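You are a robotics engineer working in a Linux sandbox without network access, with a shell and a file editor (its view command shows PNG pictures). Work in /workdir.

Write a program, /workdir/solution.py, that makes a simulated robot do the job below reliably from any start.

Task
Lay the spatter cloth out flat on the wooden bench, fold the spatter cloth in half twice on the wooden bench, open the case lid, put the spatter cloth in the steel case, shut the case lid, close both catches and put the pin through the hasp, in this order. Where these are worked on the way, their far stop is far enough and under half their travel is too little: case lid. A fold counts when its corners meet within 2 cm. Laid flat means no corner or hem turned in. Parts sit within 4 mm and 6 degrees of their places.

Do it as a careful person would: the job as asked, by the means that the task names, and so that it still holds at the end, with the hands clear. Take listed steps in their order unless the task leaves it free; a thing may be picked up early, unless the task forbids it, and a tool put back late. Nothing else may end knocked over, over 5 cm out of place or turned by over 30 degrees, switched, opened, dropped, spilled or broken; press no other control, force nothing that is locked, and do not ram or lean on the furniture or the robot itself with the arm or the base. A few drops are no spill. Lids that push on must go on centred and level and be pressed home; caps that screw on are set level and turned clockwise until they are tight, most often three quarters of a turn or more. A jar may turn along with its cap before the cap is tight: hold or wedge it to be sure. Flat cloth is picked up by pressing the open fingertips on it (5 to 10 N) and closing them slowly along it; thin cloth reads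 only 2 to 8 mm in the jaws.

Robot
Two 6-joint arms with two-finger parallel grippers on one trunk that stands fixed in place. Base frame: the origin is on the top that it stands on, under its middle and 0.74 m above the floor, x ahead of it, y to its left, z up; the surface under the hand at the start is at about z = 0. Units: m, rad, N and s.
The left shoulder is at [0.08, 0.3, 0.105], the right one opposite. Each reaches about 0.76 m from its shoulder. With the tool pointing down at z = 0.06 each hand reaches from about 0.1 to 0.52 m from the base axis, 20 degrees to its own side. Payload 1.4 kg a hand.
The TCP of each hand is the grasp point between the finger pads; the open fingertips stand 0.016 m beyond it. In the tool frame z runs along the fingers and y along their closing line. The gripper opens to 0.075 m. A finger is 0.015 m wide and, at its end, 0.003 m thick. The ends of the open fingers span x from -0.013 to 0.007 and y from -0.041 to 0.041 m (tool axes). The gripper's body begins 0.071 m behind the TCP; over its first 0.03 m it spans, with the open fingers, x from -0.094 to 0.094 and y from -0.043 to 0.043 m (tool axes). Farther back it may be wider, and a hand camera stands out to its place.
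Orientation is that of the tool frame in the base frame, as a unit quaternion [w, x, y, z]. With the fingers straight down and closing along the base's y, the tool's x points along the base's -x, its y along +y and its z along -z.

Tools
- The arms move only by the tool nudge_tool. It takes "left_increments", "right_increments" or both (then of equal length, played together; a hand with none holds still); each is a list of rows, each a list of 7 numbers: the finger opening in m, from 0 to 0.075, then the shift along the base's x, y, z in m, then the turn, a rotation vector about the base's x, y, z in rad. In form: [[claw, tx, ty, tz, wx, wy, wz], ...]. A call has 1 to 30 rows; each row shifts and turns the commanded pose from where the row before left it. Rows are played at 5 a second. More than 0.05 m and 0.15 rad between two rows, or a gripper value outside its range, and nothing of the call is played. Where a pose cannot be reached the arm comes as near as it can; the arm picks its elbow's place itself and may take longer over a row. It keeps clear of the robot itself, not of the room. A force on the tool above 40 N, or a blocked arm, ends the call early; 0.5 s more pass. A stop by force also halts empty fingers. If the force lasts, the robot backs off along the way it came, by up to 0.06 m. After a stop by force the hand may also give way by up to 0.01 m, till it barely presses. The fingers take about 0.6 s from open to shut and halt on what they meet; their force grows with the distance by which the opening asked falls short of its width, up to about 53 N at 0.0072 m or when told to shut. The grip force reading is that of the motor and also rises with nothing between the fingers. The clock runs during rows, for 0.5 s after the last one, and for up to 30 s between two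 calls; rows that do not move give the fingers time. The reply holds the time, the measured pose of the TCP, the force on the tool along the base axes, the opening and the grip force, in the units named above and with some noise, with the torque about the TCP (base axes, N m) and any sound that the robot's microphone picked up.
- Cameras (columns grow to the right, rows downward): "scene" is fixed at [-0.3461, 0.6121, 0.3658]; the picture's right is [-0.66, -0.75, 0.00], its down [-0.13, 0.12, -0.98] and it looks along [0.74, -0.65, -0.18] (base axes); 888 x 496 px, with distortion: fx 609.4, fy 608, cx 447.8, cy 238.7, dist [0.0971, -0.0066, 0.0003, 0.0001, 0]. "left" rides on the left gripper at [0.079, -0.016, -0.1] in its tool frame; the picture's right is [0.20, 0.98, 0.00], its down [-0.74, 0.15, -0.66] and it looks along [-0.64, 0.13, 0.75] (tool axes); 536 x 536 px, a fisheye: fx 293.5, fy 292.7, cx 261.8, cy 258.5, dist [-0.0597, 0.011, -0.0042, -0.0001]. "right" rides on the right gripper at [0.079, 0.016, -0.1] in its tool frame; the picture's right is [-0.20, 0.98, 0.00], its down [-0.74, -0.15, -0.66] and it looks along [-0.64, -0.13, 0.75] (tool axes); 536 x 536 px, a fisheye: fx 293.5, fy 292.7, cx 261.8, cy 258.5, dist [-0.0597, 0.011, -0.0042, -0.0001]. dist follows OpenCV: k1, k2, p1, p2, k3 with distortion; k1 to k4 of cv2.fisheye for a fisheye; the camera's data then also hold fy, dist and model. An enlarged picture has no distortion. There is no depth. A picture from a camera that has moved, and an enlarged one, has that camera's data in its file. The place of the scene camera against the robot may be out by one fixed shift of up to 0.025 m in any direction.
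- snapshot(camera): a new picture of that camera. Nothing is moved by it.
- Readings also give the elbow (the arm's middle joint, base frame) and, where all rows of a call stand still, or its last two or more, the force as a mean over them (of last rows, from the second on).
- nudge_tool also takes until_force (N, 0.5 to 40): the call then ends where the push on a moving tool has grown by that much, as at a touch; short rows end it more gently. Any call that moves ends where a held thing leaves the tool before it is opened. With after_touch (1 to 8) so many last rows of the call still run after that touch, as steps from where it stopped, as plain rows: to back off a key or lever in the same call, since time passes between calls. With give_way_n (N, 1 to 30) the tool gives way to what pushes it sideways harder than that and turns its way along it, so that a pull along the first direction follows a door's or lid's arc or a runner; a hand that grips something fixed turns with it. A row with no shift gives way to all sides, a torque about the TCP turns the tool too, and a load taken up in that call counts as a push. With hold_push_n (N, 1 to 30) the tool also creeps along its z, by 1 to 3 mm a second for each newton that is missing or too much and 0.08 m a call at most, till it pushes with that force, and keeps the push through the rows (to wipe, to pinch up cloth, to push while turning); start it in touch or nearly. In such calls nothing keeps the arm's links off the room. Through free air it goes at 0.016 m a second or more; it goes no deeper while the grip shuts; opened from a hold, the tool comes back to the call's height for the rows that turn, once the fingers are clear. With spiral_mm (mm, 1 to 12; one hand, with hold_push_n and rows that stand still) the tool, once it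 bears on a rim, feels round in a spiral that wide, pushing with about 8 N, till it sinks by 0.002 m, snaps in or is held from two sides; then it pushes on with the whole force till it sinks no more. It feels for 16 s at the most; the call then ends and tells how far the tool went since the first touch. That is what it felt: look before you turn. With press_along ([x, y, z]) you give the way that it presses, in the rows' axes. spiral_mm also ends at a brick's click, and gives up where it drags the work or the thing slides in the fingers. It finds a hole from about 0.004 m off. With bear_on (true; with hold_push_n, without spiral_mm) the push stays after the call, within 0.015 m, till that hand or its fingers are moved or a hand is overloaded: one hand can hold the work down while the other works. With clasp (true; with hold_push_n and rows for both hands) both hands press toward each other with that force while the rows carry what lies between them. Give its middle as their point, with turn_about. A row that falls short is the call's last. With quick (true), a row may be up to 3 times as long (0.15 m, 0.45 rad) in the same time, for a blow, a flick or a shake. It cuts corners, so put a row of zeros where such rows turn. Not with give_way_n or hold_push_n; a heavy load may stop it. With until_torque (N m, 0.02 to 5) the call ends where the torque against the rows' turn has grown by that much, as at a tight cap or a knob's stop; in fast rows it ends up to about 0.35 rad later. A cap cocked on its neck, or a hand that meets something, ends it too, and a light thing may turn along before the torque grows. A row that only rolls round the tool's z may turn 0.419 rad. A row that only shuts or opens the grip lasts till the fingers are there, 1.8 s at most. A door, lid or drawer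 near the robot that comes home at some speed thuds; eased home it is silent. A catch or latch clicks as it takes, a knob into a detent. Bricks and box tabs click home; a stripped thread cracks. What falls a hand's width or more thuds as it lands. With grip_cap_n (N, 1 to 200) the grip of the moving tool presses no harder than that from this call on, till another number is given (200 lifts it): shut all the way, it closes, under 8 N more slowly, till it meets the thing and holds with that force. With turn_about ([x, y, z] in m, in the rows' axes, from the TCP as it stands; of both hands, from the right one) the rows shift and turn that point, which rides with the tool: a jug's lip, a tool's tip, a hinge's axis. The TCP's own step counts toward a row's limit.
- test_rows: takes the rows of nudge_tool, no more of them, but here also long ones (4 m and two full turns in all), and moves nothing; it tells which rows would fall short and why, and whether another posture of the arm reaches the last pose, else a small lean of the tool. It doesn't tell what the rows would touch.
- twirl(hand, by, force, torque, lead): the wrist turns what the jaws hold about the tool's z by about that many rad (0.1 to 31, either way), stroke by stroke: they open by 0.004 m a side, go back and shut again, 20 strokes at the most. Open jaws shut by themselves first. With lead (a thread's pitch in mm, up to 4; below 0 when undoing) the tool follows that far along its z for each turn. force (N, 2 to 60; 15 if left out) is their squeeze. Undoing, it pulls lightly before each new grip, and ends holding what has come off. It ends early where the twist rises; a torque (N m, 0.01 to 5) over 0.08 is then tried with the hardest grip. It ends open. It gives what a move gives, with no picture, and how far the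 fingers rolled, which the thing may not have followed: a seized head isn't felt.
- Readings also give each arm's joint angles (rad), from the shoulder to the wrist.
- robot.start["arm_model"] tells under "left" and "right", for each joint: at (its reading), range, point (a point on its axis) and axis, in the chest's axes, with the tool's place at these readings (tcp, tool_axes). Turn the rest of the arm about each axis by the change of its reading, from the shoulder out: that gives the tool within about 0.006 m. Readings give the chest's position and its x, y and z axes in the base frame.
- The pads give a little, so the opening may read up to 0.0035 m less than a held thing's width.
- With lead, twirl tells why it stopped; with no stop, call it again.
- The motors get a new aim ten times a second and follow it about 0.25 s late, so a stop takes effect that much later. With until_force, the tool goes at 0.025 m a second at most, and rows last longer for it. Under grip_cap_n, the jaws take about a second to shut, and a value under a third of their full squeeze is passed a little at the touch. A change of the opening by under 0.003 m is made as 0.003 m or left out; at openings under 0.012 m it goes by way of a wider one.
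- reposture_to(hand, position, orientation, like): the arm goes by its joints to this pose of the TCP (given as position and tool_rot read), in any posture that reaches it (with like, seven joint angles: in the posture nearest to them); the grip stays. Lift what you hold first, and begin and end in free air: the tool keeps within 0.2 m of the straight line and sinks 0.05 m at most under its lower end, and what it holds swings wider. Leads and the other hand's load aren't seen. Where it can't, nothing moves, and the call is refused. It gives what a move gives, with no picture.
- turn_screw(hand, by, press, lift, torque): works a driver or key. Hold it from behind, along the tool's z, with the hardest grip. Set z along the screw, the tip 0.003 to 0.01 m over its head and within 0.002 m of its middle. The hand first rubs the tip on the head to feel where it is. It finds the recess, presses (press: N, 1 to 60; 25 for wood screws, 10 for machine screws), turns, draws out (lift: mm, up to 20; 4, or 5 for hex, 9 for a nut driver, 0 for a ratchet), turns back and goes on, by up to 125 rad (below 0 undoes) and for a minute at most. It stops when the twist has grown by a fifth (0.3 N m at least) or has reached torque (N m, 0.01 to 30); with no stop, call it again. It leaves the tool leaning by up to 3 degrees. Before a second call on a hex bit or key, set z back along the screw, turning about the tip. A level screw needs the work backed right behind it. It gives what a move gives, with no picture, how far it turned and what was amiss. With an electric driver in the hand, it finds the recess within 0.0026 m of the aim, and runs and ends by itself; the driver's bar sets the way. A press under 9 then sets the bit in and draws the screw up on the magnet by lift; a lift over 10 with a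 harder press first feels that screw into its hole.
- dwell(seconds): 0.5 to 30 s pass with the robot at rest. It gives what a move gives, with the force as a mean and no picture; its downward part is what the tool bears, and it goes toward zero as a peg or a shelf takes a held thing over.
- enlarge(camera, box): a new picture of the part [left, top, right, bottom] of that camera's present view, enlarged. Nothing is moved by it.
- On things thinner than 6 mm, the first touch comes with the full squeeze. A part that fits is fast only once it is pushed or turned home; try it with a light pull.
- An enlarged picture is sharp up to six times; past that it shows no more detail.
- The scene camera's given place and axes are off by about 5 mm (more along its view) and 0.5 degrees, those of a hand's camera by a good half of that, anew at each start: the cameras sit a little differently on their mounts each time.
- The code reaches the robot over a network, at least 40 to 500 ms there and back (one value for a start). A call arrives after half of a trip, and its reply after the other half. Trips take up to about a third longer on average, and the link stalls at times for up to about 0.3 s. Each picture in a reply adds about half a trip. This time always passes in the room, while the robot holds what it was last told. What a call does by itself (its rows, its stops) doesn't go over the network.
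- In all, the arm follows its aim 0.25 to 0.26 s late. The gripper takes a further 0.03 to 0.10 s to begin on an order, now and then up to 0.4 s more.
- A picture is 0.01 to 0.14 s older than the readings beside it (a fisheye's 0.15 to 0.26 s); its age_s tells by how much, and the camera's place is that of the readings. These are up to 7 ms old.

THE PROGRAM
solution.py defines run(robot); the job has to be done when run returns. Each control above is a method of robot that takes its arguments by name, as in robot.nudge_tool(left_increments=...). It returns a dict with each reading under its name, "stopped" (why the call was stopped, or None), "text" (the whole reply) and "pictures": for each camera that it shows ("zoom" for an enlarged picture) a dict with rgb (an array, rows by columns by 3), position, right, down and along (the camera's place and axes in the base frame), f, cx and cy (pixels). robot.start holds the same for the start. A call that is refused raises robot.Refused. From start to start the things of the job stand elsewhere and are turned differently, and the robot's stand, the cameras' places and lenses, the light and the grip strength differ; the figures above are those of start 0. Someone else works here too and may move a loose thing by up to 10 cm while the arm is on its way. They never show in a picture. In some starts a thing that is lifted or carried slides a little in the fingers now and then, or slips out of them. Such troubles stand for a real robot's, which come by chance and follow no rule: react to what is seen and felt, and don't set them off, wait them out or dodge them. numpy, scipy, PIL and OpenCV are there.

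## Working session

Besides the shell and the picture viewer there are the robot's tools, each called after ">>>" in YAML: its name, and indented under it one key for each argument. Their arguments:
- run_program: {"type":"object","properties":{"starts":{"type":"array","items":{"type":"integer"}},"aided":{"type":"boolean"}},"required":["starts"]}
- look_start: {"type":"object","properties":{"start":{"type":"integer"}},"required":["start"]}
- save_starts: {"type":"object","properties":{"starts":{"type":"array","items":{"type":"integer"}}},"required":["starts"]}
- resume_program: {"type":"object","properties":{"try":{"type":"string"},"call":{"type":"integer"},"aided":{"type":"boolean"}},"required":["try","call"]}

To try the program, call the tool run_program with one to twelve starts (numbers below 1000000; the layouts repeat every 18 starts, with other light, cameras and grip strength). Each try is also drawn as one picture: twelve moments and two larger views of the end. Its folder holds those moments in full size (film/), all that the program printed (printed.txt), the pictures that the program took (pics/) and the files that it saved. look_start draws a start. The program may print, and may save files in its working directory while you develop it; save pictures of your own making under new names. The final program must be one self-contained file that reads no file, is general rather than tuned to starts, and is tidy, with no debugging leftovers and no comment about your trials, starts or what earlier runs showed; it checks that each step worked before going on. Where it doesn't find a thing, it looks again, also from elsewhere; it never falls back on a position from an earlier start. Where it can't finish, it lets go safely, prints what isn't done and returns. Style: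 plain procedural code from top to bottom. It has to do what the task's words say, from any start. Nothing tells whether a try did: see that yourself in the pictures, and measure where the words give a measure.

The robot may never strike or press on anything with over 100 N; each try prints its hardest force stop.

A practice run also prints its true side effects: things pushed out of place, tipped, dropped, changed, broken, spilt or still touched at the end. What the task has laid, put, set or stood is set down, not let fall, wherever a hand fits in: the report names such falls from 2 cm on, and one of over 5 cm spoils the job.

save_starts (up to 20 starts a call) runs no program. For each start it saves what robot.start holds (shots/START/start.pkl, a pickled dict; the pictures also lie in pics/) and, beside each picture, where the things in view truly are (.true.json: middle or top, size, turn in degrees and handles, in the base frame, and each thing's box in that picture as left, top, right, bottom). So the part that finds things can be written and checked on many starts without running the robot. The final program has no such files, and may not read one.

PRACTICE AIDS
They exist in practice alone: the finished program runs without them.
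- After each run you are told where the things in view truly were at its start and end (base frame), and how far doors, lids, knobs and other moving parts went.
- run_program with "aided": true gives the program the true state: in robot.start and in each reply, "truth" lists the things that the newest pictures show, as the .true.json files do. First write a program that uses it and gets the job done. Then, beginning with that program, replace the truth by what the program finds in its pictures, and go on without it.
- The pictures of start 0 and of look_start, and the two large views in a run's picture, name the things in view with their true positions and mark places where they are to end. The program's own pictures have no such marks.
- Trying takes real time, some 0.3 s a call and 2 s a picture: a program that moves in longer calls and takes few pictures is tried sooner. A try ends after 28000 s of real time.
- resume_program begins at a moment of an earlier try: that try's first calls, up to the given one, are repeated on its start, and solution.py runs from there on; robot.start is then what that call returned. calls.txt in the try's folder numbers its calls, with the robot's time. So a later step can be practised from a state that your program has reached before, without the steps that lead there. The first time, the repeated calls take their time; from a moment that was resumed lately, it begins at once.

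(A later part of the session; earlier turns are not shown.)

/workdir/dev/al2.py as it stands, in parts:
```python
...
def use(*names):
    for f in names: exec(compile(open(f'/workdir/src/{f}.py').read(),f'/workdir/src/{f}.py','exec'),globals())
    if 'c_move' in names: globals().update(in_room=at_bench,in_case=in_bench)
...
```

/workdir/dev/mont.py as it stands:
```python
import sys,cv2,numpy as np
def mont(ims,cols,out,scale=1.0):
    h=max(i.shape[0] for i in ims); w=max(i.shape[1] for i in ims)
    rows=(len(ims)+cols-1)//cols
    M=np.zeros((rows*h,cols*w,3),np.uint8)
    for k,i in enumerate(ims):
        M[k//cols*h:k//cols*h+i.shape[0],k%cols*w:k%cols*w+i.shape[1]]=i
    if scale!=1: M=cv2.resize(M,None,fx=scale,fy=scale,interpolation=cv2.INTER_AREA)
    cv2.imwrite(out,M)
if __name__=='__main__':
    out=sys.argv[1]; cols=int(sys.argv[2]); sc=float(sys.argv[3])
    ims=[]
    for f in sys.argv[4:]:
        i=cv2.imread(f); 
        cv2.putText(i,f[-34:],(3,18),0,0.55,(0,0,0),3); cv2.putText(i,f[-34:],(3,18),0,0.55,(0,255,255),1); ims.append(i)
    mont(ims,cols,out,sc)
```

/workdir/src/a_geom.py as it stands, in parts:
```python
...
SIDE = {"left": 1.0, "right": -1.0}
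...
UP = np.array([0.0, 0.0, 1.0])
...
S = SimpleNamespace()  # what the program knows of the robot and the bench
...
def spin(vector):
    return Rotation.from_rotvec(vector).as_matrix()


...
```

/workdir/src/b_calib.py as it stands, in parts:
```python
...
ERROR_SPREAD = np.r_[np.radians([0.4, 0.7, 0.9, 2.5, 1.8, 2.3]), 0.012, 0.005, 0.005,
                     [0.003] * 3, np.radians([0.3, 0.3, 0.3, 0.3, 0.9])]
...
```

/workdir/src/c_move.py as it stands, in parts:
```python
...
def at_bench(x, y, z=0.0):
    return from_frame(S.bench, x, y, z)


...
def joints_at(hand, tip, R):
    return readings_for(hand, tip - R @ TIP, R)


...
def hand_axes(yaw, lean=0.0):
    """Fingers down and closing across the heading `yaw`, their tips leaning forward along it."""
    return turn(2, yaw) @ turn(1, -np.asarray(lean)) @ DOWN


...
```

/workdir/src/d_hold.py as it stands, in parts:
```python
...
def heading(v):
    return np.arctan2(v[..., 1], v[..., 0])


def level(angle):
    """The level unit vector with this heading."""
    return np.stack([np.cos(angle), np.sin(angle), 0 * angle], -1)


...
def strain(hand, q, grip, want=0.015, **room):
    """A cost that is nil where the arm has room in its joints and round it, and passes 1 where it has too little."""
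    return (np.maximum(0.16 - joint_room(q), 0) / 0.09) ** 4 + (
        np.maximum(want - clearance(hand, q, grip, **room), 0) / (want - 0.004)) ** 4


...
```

View /workdir/dev/a.png

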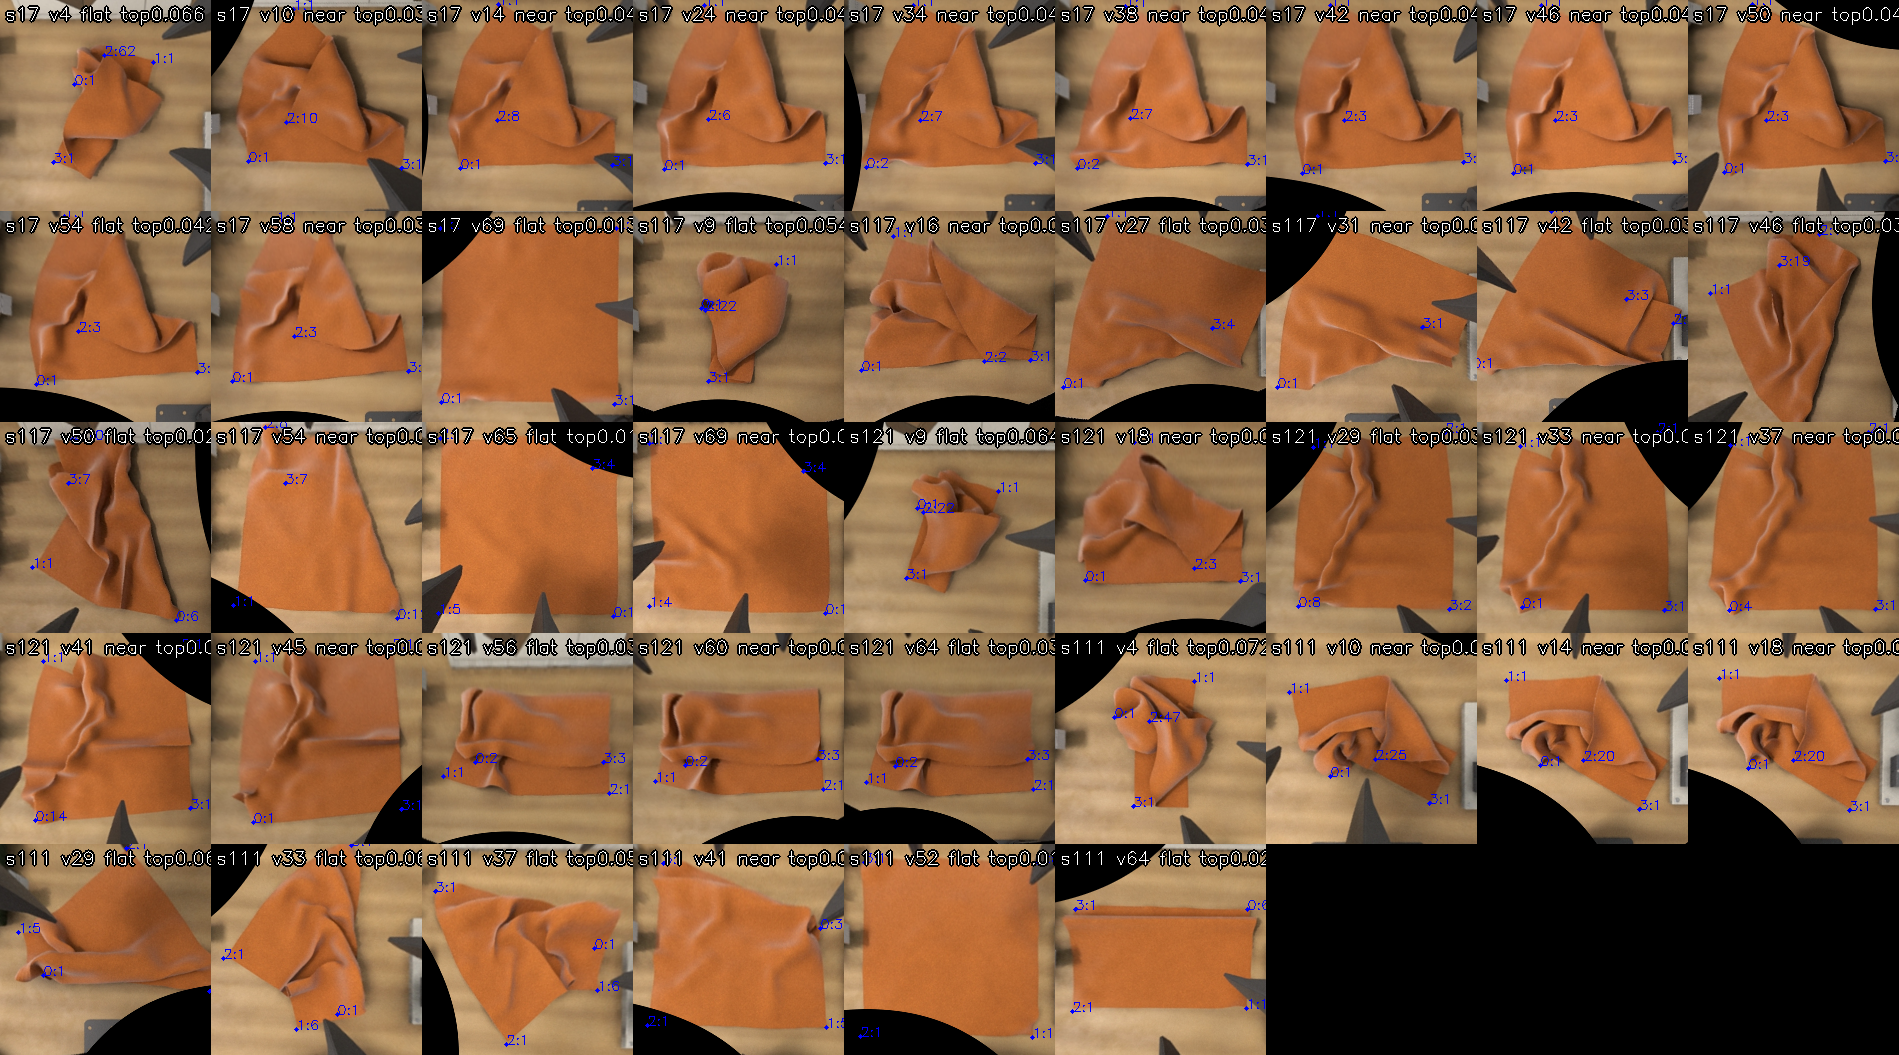

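```bash
cd /workdir; cat > /tmp/l1.py <<'E'
exec(open('/workdir/dev/al2.py').read()); use('b_calib','c_move','d_hold','e_see','f_flat')
S.errors={h:0*ERROR_SPREAD for h in SIDE}; S.lid_open=False; S.grip={h:0 for h in SIDE}
for C in ((.32,.095),(.42,.045),(.37,.095),(.32,.195)):
    S.case=S.bench=np.array([*C,0]); print(C)
    for name,ang,p in (('right',-90,(.35,-.445)),('right',-90,(.30,-.41)),('right',-90,(.35,-.38)),('left',90,(.33,-.24)),('left',90,(.33,-.3)),('near',180,(.26,-.28)),('near',180,(.29,-.27)),('nearleft',135,(.27,-.26)),('nearleft',150,(.28,-.27)),('nearleft',120,(.29,-.27)),('nearright',-135,(.27,-.39))):
        way=level(np.radians(ang)); tip=at_bench(p[0]-C[0],p[1],.018); out=[]
        for flip in (0,np.pi):
            best=0
            for lean in np.arange(0,1.3,.05):
                R=spin(lean*np.cross(UP,way))@hand_axes(heading(way)+np.pi/2+flip)
                q=joints_at('right',tip,R)
                if strain('right',q,0.022,0.012,other=False)<.5: best=lean
                else: break
            out.append(round(best,2))
        print('  ',name,p,out,end='')
    print()
E
python3 /tmp/l1.py
```

```text
(0.32, 0.095)
   right (0.35, -0.445) [np.float64(0.75), 0]   right (0.3, -0.41) [np.float64(1.05), 0]   right (0.35, -0.38) [np.float64(0.7), 0]   left (0.33, -0.24) [0, np.float64(0.55)]   left (0.33, -0.3) [0, np.float64(0.75)]   near (0.26, -0.28) [np.float64(0.25), np.float64(1.15)]   near (0.29, -0.27) [np.float64(0.3), np.float64(1.15)]   nearleft (0.27, -0.26) [0, np.float64(0.55)]   nearleft (0.28, -0.27) [0, np.float64(0.65)]   nearleft (0.29, -0.27) [0, np.float64(0.65)]   nearright (0.27, -0.39) [np.float64(0.8), 0]
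(0.42, 0.045)
   right (0.35, -0.445) [np.float64(0.7), 0]   right (0.3, -0.41) [np.float64(0.85), 0]   right (0.35, -0.38) [np.float64(0.9), 0]   left (0.33, -0.24) [0, np.float64(0.6)]   left (0.33, -0.3) [0, np.float64(0.8)]   near (0.26, -0.28) [np.float64(0.65), np.float64(0.9)]   near (0.29, -0.27) [np.float64(0.75), np.float64(0.95)]   nearleft (0.27, -0.26) [0, np.float64(0.9)]   nearleft (0.28, -0.27) [0, np.float64(1.15)]   nearleft (0.29, -0.27) [0, np.float64(0.7)]   nearright (0.27, -0.39) [np.float64(0.8), 0]
(0.37, 0.095)
   right (0.35, -0.445) [np.float64(0.8), 0]   right (0.3, -0.41) [np.float64(0.9), 0]   right (0.35, -0.38) [np.float64(1.1), 0]   left (0.33, -0.24) [0, np.float64(0.55)]   left (0.33, -0.3) [0, np.float64(0.75)]   near (0.26, -0.28) [np.float64(0.25), np.float64(1.15)]   near (0.29, -0.27) [np.float64(0.3), np.float64(1.15)]   nearleft (0.27, -0.26) [0, np.float64(0.55)]   nearleft (0.28, -0.27) [0, np.float64(1.1)]   nearleft (0.29, -0.27) [0, np.float64(0.65)]   nearright (0.27, -0.39) [np.float64(0.8), 0]
(0.32, 0.195)
   right (0.35, -0.445) [np.float64(0.7), 0]   right (0.3, -0.41) [np.float64(1.15), 0]   right (0.35, -0.38) [np.float64(0.75), 0]   left (0.33, -0.24) [0, np.float64(0.3)]   left (0.33, -0.3) [0, np.float64(0.45)]   near (0.26, -0.28) [0, np.float64(1.05)]   near (0.29, -0.27) [0, np.float64(1.15)]   nearleft (0.27, -0.26) [0, np.float64(0.55)]   nearleft (0.28, -0.27) [0, np.float64(0.65)]   nearleft (0.29, -0.27) [0, np.float64(0.65)]   nearright (0.27, -0.39) [np.float64(0.8), np.float64(0.75)]
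```

```bash
cd /workdir; wc -l src/*.py; cat src/g_fold.py
```

```text
   171 src/a_geom.py
   119 src/b_calib.py
   367 src/c_move.py
   174 src/d_hold.py
    85 src/dev.py
   232 src/e_see.py
   327 src/f_flat.py
   268 src/g_fold.py
   123 src/h_case.py
   303 src/i_pin.py
    92 src/x17.py
    37 src/x18.py
    37 src/x19.py
    30 src/x20.py
    25 src/z_main.py
  2390 total


# ---------------------------------------------------------------- folding

# A fold is pinched up as a ridge along the middle line. Hung from it and drawn along, both halves come down as one.
GATHER = 0.055  # the opening from which a ridge is pinched up
TENT = 0.07  # at this height of the ridge the cloth is taut, and its ends still lie on the bench
OVERLAP = {"left": 0.005, "right": -0.006}  # the top layer's lead at each end; it makes up for the second fold's
ALL_LAYERS = 0.00285  # the jaws read more than this on four layers
P = dict(tilt=0, push=7)  # dev


def drape(places, way, length, ends, lean):
    """Hang the held cloth over these places, draw it along `way` as it sinks so that all layers trail, and let go."""
    draw(places, way, [(0, length + 0.02)], 0.003, step=0.015)
    look("right"); note("hang", in_bench(true_corners()))  # dev
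    draw(places, way, [(0.02, length + 0.004), (0.05, length - 0.012), (0.085, length - 0.025)], 0.01, step=0.012)
    look("right")  # dev
    S.held.update({hand: spin(lean * np.cross(UP, way)) @ S.held[hand] for hand in places})
    draw(places, way, ends, 0.003, step=0.012)
    look("right"); note("release", *(tip_pose(h)[1][:, 2] for h in places))  # dev
    fingers(places, [0.012, 0.022, 0.022, 0.022])
    look("right")  # dev
    carry({hand: [tip_pose(hand)[0] + lean * ahead * way + z * UP for ahead, z in ((0.04, 0.03), (0.05, 0.08))]
           for hand in places}, 0.012)


def drop_ridge(hands, way):
    """Lay a ridge down to one side and let go of it."""
    carry({hand: [tip_pose(hand)[0] * [1, 1, 0] + ahead * way + z * UP for ahead, z in ((0.03, 0.055), (0.05, 0.02))]
           for hand in hands}, 0.012)
    let_go(hands, 0.04)


def hems_about(hand, way, inward, offsets, at):
    """How far the cloth reaches on the bench behind and ahead of a hand's fingertips, by that hand's camera.

    The hems are traced at offsets along `inward`, and measured at the offset `at`. NaN for one that is hidden."""
    view, steps, reaches = look(hand), np.arange(0.03, 0.21, CELL), []
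    orange, clear = orangeness(view), unhidden(view)
    for sign in (-1, 1):
        grid = tip_pose(hand)[0] * [1, 1, 0] + CELL * UP + sign * steps[:, None] * way + offsets[:, None, None] * inward
        seen, cloth = sample(view, clear, grid) > 0.99, sample(view, orange, grid) > 0.5
        hem = (cloth & seen)[:, :-6] & np.all([(seen & ~cloth)[:, k:k - 6] for k in range(1, 6)], 0)
        found = hem.any(1)
        ends = steps[np.argmax(hem[found] * np.arange(hem.shape[1]), 1)] + CELL / 2
        reaches.append(theilslopes(ends, offsets[found] - at, method="joint")[1] if found.sum() > 5 else np.nan)
    note("hems", hand, 1000 * np.array(reaches), "true", np.sort(1000 * (true_corners() - tip_pose(hand)[0]) @ way).round(), width(hand))  # dev
    LOG[-1].update(tag=f"hems{tip_pose(hand)[0][2] > .03 and S.grip[hand] == 0:d}", way=way)  # dev
    return reaches


def on_middle(hand, point, way, inward):
    """A point of the cloth's middle line, set right by a look from above it."""
    behind, ahead = hems_about(hand, way, inward, np.arange(0.01, 0.12, 0.005), 0.03)
    off = (tip_pose(hand)[0] - point) @ way + (ahead - behind) / 2
    return point + 0.6 * off * way if abs(behind + ahead - CLOTH) < 0.016 and abs(off) < 0.012 else point


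def raise_middle(mask):
    """Pinch up a ridge across the flat cloth, a hand at each end of it. Returns the way across it, or None."""
    corners = outer_corners(mask)
    ends = {"left": corners[[0, 3]].mean(0), "right": corners[[1, 2]].mean(0)}
    way = into_cloth(ends)
    inward = {hand: SIDE[hand] * np.cross(way, UP) for hand in SIDE}
    points = {hand: ends[hand] + 0.018 * inward[hand] for hand in SIDE}
    x, y, _ = in_bench(points["right"])
    if x < TRAY_X + 0.04:
        points["right"] += max(TRAY_Y + 0.02 - y, 0) * inward["right"]
    axes, cost = stances(points, dict.fromkeys(SIDE, heading(way)), GATHER, 0, 1)
    note("ridge1", cost, *(x for h in SIDE for x in (axes[h][:, 0], axes[h][:, 2])), S.trim)  # dev
    for hand in ("right", "left"):
        points[hand] += 0.01 * inward[hand] * (axes[hand][:, 0] @ inward[hand] > 0)
        tilt = S.trim[hand][1] + P["tilt"] * max(size(axes[hand][:2, 2]) - 0.2, 0)
        hover(hand, points[hand], spin(tilt * np.cross(way, UP)) @ axes[hand], GATHER)
    for hand in SIDE:
        points[hand] = on_middle(hand, points[hand], way, inward[hand]) + (S.trim[hand][0] + 0.002 - OVERLAP[hand] / 2) * way
    if not pinch(points, push=P["push"]):
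        let_go(SIDE)
        return None
    draw({hand: points[hand] - 0.0015 * inward[hand] for hand in SIDE}, way, [(0, TENT)], 0.003, step=0.012)
    return way


def halves_match(way, within):
    """True if the two halves of the raised cloth are as long as they should be. If not, trims the next pinch."""
    way, good = into_cloth({hand: tip_pose(hand)[0] for hand in SIDE}), True
    for hand in SIDE:
        behind, ahead = hems_about(hand, way, SIDE[hand] * np.cross(way, UP), np.arange(0, 0.09, 0.005), -0.015)
        miss = ahead - behind - OVERLAP[hand] + 0.002
        good &= holds(hand) and abs(miss) < within and ahead + behind > 0.175
        if abs(miss) > 0.014:
            S.trim[hand] += np.sign(miss) * np.array([0.002, -0.02])
        elif abs(miss) > 0:
            S.trim[hand][0] += 0.25 * miss
        note("MISS1", hand, 1000 * miss, 1000 * (ahead + behind))  # dev
    return good


def fold_first(mask, within):
    """Fold the flat cloth into a strip that lies across the lane, its crease toward the robot. True if it was laid."""
    way = raise_middle(mask)
    if way is None:
        return False
    if not halves_match(way, within):
        drop_ridge(SIDE, way)
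        return False
    length, span = (CLOTH - GATHER) / 2 + 0.006, size(between_hands())
    carry({hand: [tip_pose(hand)[0] * [1, 1, 0] + (length + 0.025) * UP] for hand in SIDE}, 0.015)
    turn_held(SIDE, S.bench[2] - heading(way))
    places = abreast(min(out_from_robot(0.445), 0.105), LANE, 0, span)
    drape(places, -away(), length, [(0.135, length - 0.07), (0.175, 0.03), (0.19, 0.016)], 0.6)
    return True


def close_on(point, way):
    """Let go of the ridge, and close the right hand on it at another point, clear of what lies flat."""
    fingers(["right"], [0.012, 0.03])
    shift(["right"], 0.035 * UP)
    go("right", point + 0.04 * UP, stance("right", point + 0.006 * UP, heading(way), 0.05)[0], grip=0.045)
    go("right", point + 0.01 * UP)
    settle({"right": point + 0.006 * UP})
    openings = [*np.arange(0.04, 0, -0.004), 0, 0, 0]
    play({"right": [[opening, 0, 0, 0.0002 * (-1) ** k, 0, 0, 0] for k, opening in enumerate(openings)]})
    S.held["right"] = tip_pose("right")[1]
    look("right"); note("closed", width("right"))  # dev


def raise_strip_middle(mask):
    """Pinch up a ridge at the strip's crease, where both layers come, work it across, and hold it by its middle.

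    Returns the way across the ridge and whether all layers are held."""
    corners = outer_corners(mask)
    crease, way = corners[:2].mean(0), unit(corners[1] - corners[0])
    across, rim = np.cross(UP, way), rim_of(mask) - crease
    middle = rim[abs(rim @ way) < 0.03] @ across
    crease, breadth = crease + middle.min() * across, np.ptp(middle)
    point = crease + 0.006 * across
    R, cost = stance("right", point, heading(way), 0.068)
    note("ridge2", cost, R[:, 2], breadth, S.trim)  # dev
    hover("right", point, R, 0.068)
    point = on_middle("right", point, way, across) + S.trim["strip"][0] * way
    if not pinch({"right": point}):
        return way, False
    go("right", point + 0.008 * UP)
    reached, goals, spare = 0.04, [0.33, 0.62, 0.9, 0.55], 3
    while goals:
        close_on(point + (goals[0] * breadth - 0.006) * across, way)
        if width("right") > ALL_LAYERS or spare == 0:
            reached = goals.pop(0)
        else:
            goals.insert(0, (reached + goals[0]) / 2)
            spare -= 1
    draw({"right": point + (reached * breadth - 0.006) * across}, way, [(0, TENT)], 0.003, step=0.012)
    return way, holds("right")


def ends_match(way, within):
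    """True if the two halves of the raised strip are equally long. If not, trims the next pinch."""
    behind, ahead = hems_about("right", way, np.cross(UP, way), np.arange(-0.06, 0.061, 0.005), 0.05)
    note("MISS2", 1000 * (ahead - behind), 1000 * (ahead + behind))  # dev
    if abs(ahead - behind) < 0.03:
        S.trim["strip"][0] += 0.25 * (ahead - behind)
    return abs(ahead - behind) < within and 0.175 < ahead + behind < 0.235


def pull_straight():
    """Draw the two ends of the strip's crease apart."""
    corners = outer_corners(survey(lane_middle())[1])
    state("dropped")  # dev
    way = unit(corners[1] - corners[0])
    slack = max(CLOTH - size(corners[1] - corners[0]), 0) / 2 + 0.004
    starts = {hand: corner + 0.02 * (np.cross(UP, way) + SIDE[hand] * way) for hand, corner in zip(SIDE, corners)}
    drag({hand: (start, start - SIDE[hand] * slack * way) for hand, start in starts.items()})


def fold_second(mask, within):
    """Fold the strip into a packet, its new crease to the right. True if it was laid."""
    way, held = raise_strip_middle(mask)
    if not (held and ends_match(way, within)):
        drop_ridge(["right"], way) if held else let_go(["right"])
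        pull_straight()
        return False
    length, right = 0.135, np.cross(away(), UP)
    turn_held(["right"], heading(right) - heading(way))
    carry({"right": [tip_pose("right")[0] * [1, 1, 0] + (length + 0.025) * UP]}, 0.012)
    path = [(0.125, length - 0.03), (0.165, length - 0.035), (0.205, length - 0.06), (0.235, 0.045), (0.245, 0.016)]
    drape({"right": at_bench(out_from_robot(0.35), -0.2)}, right, length, path, 0.6)
    return True


def is_folded(mask, length):
    """True if an outline is that of the cloth folded evenly to half its breadth and to this length."""
    sides = bundle(mask)[1]
    note("folded?", sides, mask.sum() * CELL ** 2 / sides.prod())  # dev
    even = mask.sum() * CELL ** 2 > 0.87 * sides.prod()
    return even and abs(sides[0] - length - 0.003) < 0.022 and abs(sides[1] - CLOTH / 2 - 0.005) < 0.02


def fold_twice():
    """Lay the cloth flat and fold it twice, anew from where it is not as it should be."""
    S.trim = {name: np.zeros(2) for name in (*SIDE, "strip")}
    for attempt in range(8):
        if not fold_first(lay_flat()[1], 0.009 + 0.001 * attempt):
            continue
        mask = survey(lane_middle())[1]
        state("fold1")  # dev
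        for retry in range(5):
            if not is_folded(mask, CLOTH):
                break
            laid = fold_second(mask, 0.01 + 0.001 * retry)
            mask = survey(lane_middle())[1]
            state("fold2" if laid else "fold1")  # dev
        if is_folded(mask, CLOTH / 2):
            return
    raise Failed("the folds are not even")


# ---------------------------------------------------------------- putting the cloth in the case

def take_edge(edge, way, bite, tilt, rise=0.0):
    """Pinch all layers at a point of an edge with the right hand. True if cloth is then held."""
    point = edge * [1, 1, 0] + (bite - GAP) / 2 * way + rise * UP
    R, cost = stance("right", point, heading(way), bite + GAP, tilt)
    note("take_edge", cost, R[:, 2])  # dev
    if cost > 6:
        return False
    hover("right", point, R, bite + GAP)
    if is_bare(look("right"), edge + 0.02 * way):
        return False
    if not pinch({"right": point}):
        let_go(["right"])
    return holds("right") and S.grip["right"] == 0


def lay_in_case(length, aside):
    """Carry the packet, held by its crease, over the open case and lay it on the floor from the hinge on."""
    way, places = level(S.case[2] - np.pi / 2), {"right": at_case(aside, 0.092, 0.004)}
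    carry({"right": [tip_pose("right")[0] * [1, 1, 0] + (length + 0.09) * UP]}, step=0.015)
    draw(places, way, [(0.15, length + 0.09), (0.05, length + 0.08), (0.005, length + 0.045)], 0.01, step=0.015)
    scene()  # dev
    drape(places, way, length, [(0.122, length - 0.08), (0.145, 0.032), (0.155, 0.018)], 0.35)


def lies_in_case():
    """True if views from above show cloth on the case's floor and none on or over its walls."""
    x, y = np.meshgrid(*[np.arange(-0.14, 0.14, 0.002)] * 2)
    ring, views = np.maximum(abs(x), abs(y)), []
    for _ in range(2):
        views.append(look_over("right", square(at_case(0, 0, 0.004), 0.2), views, 0.3))
    orange = np.min([sample(view, (orangeness(view) > 0.5) | (unhidden(view) == 0), at_case(x, y, 0.05)) for view in views], 0)
    seen = np.max([sample(view, unhidden(view), at_case(x, y, 0.05)) for view in views], 0)
    inside, over = ((orange * seen)[where].sum() * 0.002 ** 2 for where in (ring < 0.1, ring > 0.107))
    state("stowed"); note("in case", inside, over)  # dev
    return inside > 0.008 and over < 0.0001


def stow():
    for tilt in (0.14, 0.1, 0.18, 0.14):
        box, sides = bundle(survey(lane_middle())[1])
        state("packet")  # dev
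        crease, way = (box[1] + box[2]) / 2, unit(box[0] - box[1])
        if take_edge(crease, way, 0.045, tilt, 0.003):
            turn_held(["right"], S.case[2] + np.pi / 2 - heading(way))
            lay_in_case(0.125, 0)
            if lies_in_case():
                return
    raise Failed("the cloth is not in the case")
```

```bash
cd /workdir; cat src/d_hold.py; cat src/x20.py; cat src/dev.py
```

```text
# ---------------------------------------------------------------- taking and carrying

HOVER = 0.06
RELEASE = 0.029  # from this height the pinched pleat springs open as it lands


def heading(v):
    return np.arctan2(v[..., 1], v[..., 0])


def level(angle):
    """The level unit vector with this heading."""
    return np.stack([np.cos(angle), np.sin(angle), 0 * angle], -1)


def wrap(angle, period=2 * np.pi):
    return (angle + period / 2) % period - period / 2


def strain(hand, q, grip, want=0.015, **room):
    """A cost that is nil where the arm has room in its joints and round it, and passes 1 where it has too little."""
    return (np.maximum(0.16 - joint_room(q), 0) / 0.09) ** 4 + (
        np.maximum(want - clearance(hand, q, grip, **room), 0) / (want - 0.004)) ** 4


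def stance(hand, point, closing, grip, tilt=0.0, toward=(0, 0, 0), camera=(0, 0, 0), **room):
    """The best tool axes for a pinch at a point along the heading `closing`, and their cost.

    The fingertips are level, or by `tilt` the one ahead is higher. If they can, they point down and so far `toward`,
    and the hand's camera stands out to the side `camera`."""
    yaw, lean = (a.ravel() for a in np.meshgrid(closing + np.radians(np.arange(0, 360, 5)), np.arange(-0.75, 0.8, 0.05)))
    R = hand_axes(yaw, lean)
    cost = size(R[..., 2] * [1, 1, 0] - toward) ** 2 + 8 * wrap(yaw + np.pi / 2 - closing, np.pi) ** 2
    cost += size(np.array(camera)) * (R[..., 0] @ camera < 0)
    R, cost = spin(tilt * level(closing - np.pi / 2)) @ R[cost < 2], cost[cost < 2]
    for rise in (0, HOVER):
        q = joints_at(hand, point + rise * UP, R)
        cost = cost + strain(hand, q, grip, **room) + 0.015 * np.nan_to_num((q[:, 4:] ** 2).sum(1))
    return R[np.argmin(cost)], cost.min()


def stances(points, closings, grip, tilt, cameras_out=0):
    """The tool axes for hands that pinch at the same time and keep clear of each other, and the greater cost."""
    axes, costs, other = {}, {}, False
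    for hand in ("left", "right", "left"):
        across = points[OTHER[hand]] - points[hand]
        toward = unit(across) * max(0, 6 * (0.205 - size(across)))
        axes[hand], costs[hand] = stance(hand, points[hand], closings[hand], grip, tilt, toward, -cameras_out * unit(across), other=other)
        other = joints_at(hand, points[hand] + HOVER / 2 * UP, axes[hand])
    return axes, max(costs.values())


def hover(hand, point, R, opening):
    if not travel(hand, joints_at(hand, point + HOVER * UP, R), grip=opening):
        raise Failed(f"the {hand} arm was kept from its place")


def bear_down(points, push):
    """From above them, set the fingertips on these points and press."""
    follow({hand: line(hand, point + 0.012 * UP) for hand, point in points.items()}, 0.02)
    settle({hand: point + 0.009 * UP for hand, point in points.items()}, 0.002)
    shift(points, -0.012 * UP)
    play({hand: [[S.grip[hand], 0, 0, 0, 0, 0, 0]] * 5 for hand in points}, hold_push_n=push, press_along=[0, 0, -1])


def pinch(points, scoop=0 * UP, push=7):
    """From above it, press the open fingertips on the cloth and close them along it. True if cloth is then held.

    With `scoop`, the way into the cloth, the finger ahead stays and the other brings it the top layer alone."""
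    bear_down(points, push)
    for hand in points: look(hand)  # dev
    for _ in range(3):
        steps = np.arange(0, max(map(width, points)) - 0.003, 0.004)[::-1]
        rows = [[opening, *(0.002 * scoop), 0, 0, 0] for opening in steps] + [[0] * 7]
        if not play(dict.fromkeys(points, rows), hold_push_n=push, press_along=[0, 0, -1]):
            break
    S.held.update({hand: tip_pose(hand)[1] for hand in points})
    ease(points, 0.015)
    for hand in points: look(hand); note("pinched", hand, width(hand))  # dev
    return all(map(holds, points))


def holds(hand):
    return width(hand) > 0.00025


def ease(hands, height, within=0.006):
    """Take the push off the bench."""
    aims = {hand: tip_pose(hand)[0] * [1, 1, 0] + height * UP for hand in hands}
    shift(hands, (0.012 + height) * UP)
    settle(aims, within)


def plan_carry(hand, route, beside):
    """Joint readings that take the fingertips along a route, the jaws kept square to the cloth as the arm allows."""
    start, R = tip_pose(hand)
    points = through([start, *route], 6)
    turning = Rotation.from_matrix(S.held[hand] @ R.T).as_rotvec()
    wishes = spin(np.linspace(0, 1, len(points))[:, None] * turning) @ R
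    path = [joints(hand)]
    for k, (point, wish) in enumerate(zip(points[1:], wishes[1:]), 1):
        hem, other = np.cross(wish[:, 1], UP), beside is not None and beside[k]
        for spread in (0.4, 0.12, 0.03):
            tries = spin(np.linspace(0, spread, 120)[:, None] * S.random.normal(size=(120, 3))) @ R
            q = joints_at(hand, point, tries)
            cost = 0.6 * angle_between(tries, wish) ** 2 + 2 * size(hem @ (tries - wish)) ** 2 + 0.2 * size(q - path[-1]) ** 2
            best = np.argmin(np.nan_to_num(cost + strain(hand, q, 0, 0.02, other=other), nan=1e9))
            R = tries[best]
        path.append(q[best])


def carry(routes, step=0.02, **options):
    """Take the hands along their routes, turning them to the axes in S.held."""
    paths = {}
    for hand in ("left", "right", "left") if len(routes) > 1 else routes:
        paths[hand] = plan_carry(hand, routes[hand], paths.get(OTHER[hand]))
    for hand, path in paths.items():  # dev
        note("carry", hand, "room", joint_room(path).min(), "clear", clearance(hand, path, 0, other=paths.get(OTHER[hand], False)).min(), "jump", abs(np.diff(path, axis=0)).max(), "z", forward(hand, path[-1])[1][:, 2].round(2), "y", forward(hand, path[-1])[1][:, 1].round(2))  # dev
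    return follow({hand: through(path, 4) for hand, path in paths.items()}, step, **options)


def turn_held(hands, angle):
    S.held.update({hand: turn(2, wrap(angle)) @ S.held[hand] for hand in hands})


def between_hands():
    return tip_pose("right")[0] - tip_pose("left")[0]


def abreast(x, y, z, span):
    """Places for the two hands side by side about a point of the bench's frame."""
    return {hand: at_bench(x, y + SIDE[hand] * span / 2, z) for hand in SIDE}


def stretch(most):
    """Move the hands apart till the cloth between them is taut. Returns how far apart they then are."""
    way = unit(between_hands())
    while size(between_hands()) < most:
        stopped = play({hand: [[0, *(-0.003 * SIDE[hand] * way), 0, 0, 0], [0] * 7, [0] * 7] for hand in SIDE})
        pull = np.subtract(S.reply["left_force"], S.reply["right_force"]) @ way / 2
        note("span", size(between_hands()), "pull", pull)  # dev
        if stopped or pull > 3:
            break
    return size(between_hands())


def let_go(hands, opening=0.06):
    """Open the fingers where they are and lift them clear."""
    fingers(hands, [0.012, opening / 2, opening, opening])
    carry({hand: [tip_pose(hand)[0] + 0.07 * UP] for hand in hands})


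def put_down():
    """Lower what the hands hold till it rests on something, and let go of it."""
    for hand in SIDE:
        if S.grip[hand] == 0 and holds(hand):
            shift([hand], -max(tip_pose(hand)[0][2] - 0.02, 0.001) * UP, 0.02, until_force=8)
    for hand in SIDE:
        fingers([hand], [max(S.grip[hand], 0.04)] * 2, grip_cap_n=200)
        if tip_pose(hand)[0][2] < 0.15:
            shift([hand], 0.07 * UP)


@contextlib.contextmanager
def another_try():
    """If the steps within fail, put down what is held and go on."""
    try:
        yield
    except Failed:
        note("FAILED", traceback.format_exc()[-400:])  # dev
        put_down()


LIMIT = 700
def is_folded(mask, length):
    sides = bundle(mask)[1]; note("folded?", sides, mask.sum() * CELL ** 2 / sides.prod())
    return abs(sides[0] - length) < .035 and sides[1] < .19
_flat = lay_flat
def lay_flat():
    if getattr(D, 'strip', 0): raise RuntimeError('no unfold')
    return _flat()
_first = fold_first
def fold_first(*a):
    D.strip = _first(*a); return D.strip
def discard():
    D.over = 1; put_down(); mask = survey(lane_middle())[1]; p = middle_of(mask)
    hover('right', p, stance('right', p, S.bench[2], .06)[0], .06); pinch({'right': p})
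    q = at_bench(out_from_robot(.37), -.45)
    carry({'right': [p + .25 * UP, q + .25 * UP, q + .04 * UP]}, .03); let_go(['right'])
def main(robot):
    global LIMIT
    dev_start(robot); LIMIT = S.reply['clock'] + 600
    P.update(tilt=.15 * (D.start in (115, 120)), push=10 if D.start in (111, 120, 109, 116) else 7); note('KIND', P)
    try:
        fold_twice(); LIMIT = 1200
        open_lid(); stow(); shut_lid()
    except Exception:
        note('GAVE UP', traceback.format_exc()[-300:])
        if S.lid_open: return
        discard(); LIMIT = S.reply['clock'] + 280; D.over = 0
    close_catches(); pin_the_hasp(); note('DONE')


import pickle, time, traceback, collections
LOG = []; TXT = []; D = SimpleNamespace(calls=0, t0=time.time(), truth={}, start=None, case0=None)
def fmt(x):
    if isinstance(x, (np.ndarray, list, tuple)):
        try: return str(np.round(np.array(x, float), 4).tolist()).replace(' ', '')
        except Exception: return str(x)
    return f'{x:.4g}' if isinstance(x, (float, np.floating)) else str(x)
def note(*a):
    TXT.append(f'[{D.calls} t={S.reply["clock"]:.0f} w={time.time()-D.t0:.0f}] ' + ' '.join(map(fmt, a)))
def keep_view(view):
    v = dict(view); v['png'] = cv2.imencode('.jpg', v.pop('rgb'), [cv2.IMWRITE_JPEG_QUALITY, 97, cv2.IMWRITE_JPEG_SAMPLING_FACTOR, cv2.IMWRITE_JPEG_SAMPLING_FACTOR_444])[1]; v['call'] = D.calls; v['truth'] = dict(D.truth); v['case'] = S.case
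    v['where'] = [f.name for f in traceback.extract_stack()[-7:-2] if f.name[0] != '<']; v['errors'] = S.errors[view['hand']] if view.get('hand') in SIDE else None
    LOG.append(v)
    t = D.truth['spatter cloth']
    note('  view', len(LOG) - 1, view.get('hand'), '/'.join(v['where'][-3:]), in_bench(true_corners()).round(3), t['lies_open'], t['top_z'])
BLANK = dict(now=-1, centre=[0, 0, 0], yaw=0, own_corners=np.zeros((4, 3)), lies_open=-1, top_z=-1)
def take_truth(r):
    for t in (r.get('truth') or [])[::-1]:
        if t['name'] == 'steel case':
            k = [k for k in t if k.startswith('top') and np.size(t[k]) == 3]
            if not k: continue
            t = dict(t, centre=t[k[0]])
        D.truth[t['name']] = {**BLANK, **t}
    if D.case0 is None and D.truth['steel case'] is not BLANK: D.case0 = np.array(D.truth['steel case']['centre']) * [1, 1, 0]
class Proxy:
    def __init__(self, robot):
        self.r = robot; self.start = robot.start; self.Refused = robot.Refused
        D.truth = {k: BLANK for k in ('spatter cloth', 'steel case', 'case lid', 'locking pin')}; take_truth(robot.start)
    def __getattr__(self, name):
        def call(**kw):
            if S.reply['clock'] > LIMIT and not getattr(D, 'over', 0): D.over = 1; raise RuntimeError('time')
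            r = getattr(self.r, name)(**kw); D.calls += 1; take_truth(r)
            if 'left_position' in r:
                S.reply = r
                where = '/'.join(f.name for f in traceback.extract_stack()[-6:-1] if f.name not in ('play', 'follow', 'run', 'main', '<module>'))
                extra = [l for l in r['text'].split('\n') if l and not l.startswith(('left', 'right', 'chest', 'clock'))]
                for h in SIDE:
                    if h + '_increments' in kw or kw.get('hand') == h or name == 'dwell':
                        note('   ', where, h[0], len(kw.get(h + '_increments', [])), 'tip', in_bench(tip_pose(h)[0]), 'F', r[h + '_force'], 'M', r[h + '_moment'], 'w', r[h + '_grip_width'], r[h + '_grip_force'], r['stopped'] or '', *extra)
            return r
        return call
def dump():
    pickle.dump(dict(views=LOG, state={k: v for k, v in vars(S).items() if k not in ('robot', 'reply', 'random')}, start=D.start, case0=D.case0), open('log.pkl', 'wb'))
    open('log.txt', 'w').write('\n'.join(TXT) + '\n')
def scene(tag=''):
    v = dict(S.robot.snapshot(camera='scene')['pictures']['scene']); keep_view(v)
main, LIMIT = run, 1250
def run(robot):
    robot = Proxy(robot)
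    try: main(robot)
    except Exception:
        TXT.append(traceback.format_exc()); print(traceback.format_exc()[-200:])
    finally: dump()
def in_truth(p):
    return at_bench(*(np.array(p, float) - (0 if D.case0 is None else D.case0)).T)
def true_corners():
    return in_truth(D.truth['spatter cloth']['own_corners'])
def state(tag):
    T=D.truth['spatter cloth']; c=in_bench(true_corners())
    note('STATE',tag,T['lies_open'],T['top_z'],c.round(3),'pairs mm',[round(1000*size(c[i]-c[j])) for i,j in ((0,1),(3,2),(0,3),(1,2),(0,2),(1,3))]); LOG[-1]['tag']=str(tag)
def truth_of(p):
    d=size((true_corners()-p)[:,:2]); return f'c{d.argmin()}:{1000*d.min():.0f}'
def dev_resume(robot, keep_case=False):
    import zlib, base64
    S.reply=robot.start
    robot.start=dict(robot.start,pictures={h:robot.snapshot(camera=h)['pictures'][h] for h in SIDE}); begin(robot)
    saved=pickle.loads(zlib.decompress(base64.b64decode(SAVED)))
    D.start=min(saved,key=lambda s:min(size(np.array(saved[s]['q'])-joints(h)).min() for h in SIDE))
    vars(S).update(saved[D.start]['state']); D.case0=saved[D.start]['case0']; S.lid_open=False
    if not keep_case: S.case=S.bench
    S.grip={h:(width(h) if width(h)>.01 else 0) for h in SIDE}; note('resumed',D.start,time.time()%10000)
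def dev_start(robot):
    import zlib, base64
    begin(robot); saved=pickle.loads(zlib.decompress(base64.b64decode(SAVED)))
    far=lambda s:size(np.array(saved[s]['scene'])-robot.start['pictures']['scene']['position'])
    D.start=min(saved,key=far)
    if far(D.start)>1e-4: D.start=-1; find_case()
    else:
        st=saved[D.start]['state']; S.errors=st['errors']; S.case=S.bench=st['bench']; D.case0=saved[D.start]['case0']
        for hand in SIDE: shift([hand], [-0.08, 0, 0.02]); park(hand)
    note('start',D.start); S.near={hand:near_edge(hand) for hand in SIDE}; clear_lane()
def true_box():
    c=true_corners()*[1,1,0]; return c[np.argsort((heading(c-c.mean(0))-S.bench[2]-np.pi/2)%(2*np.pi))]
```

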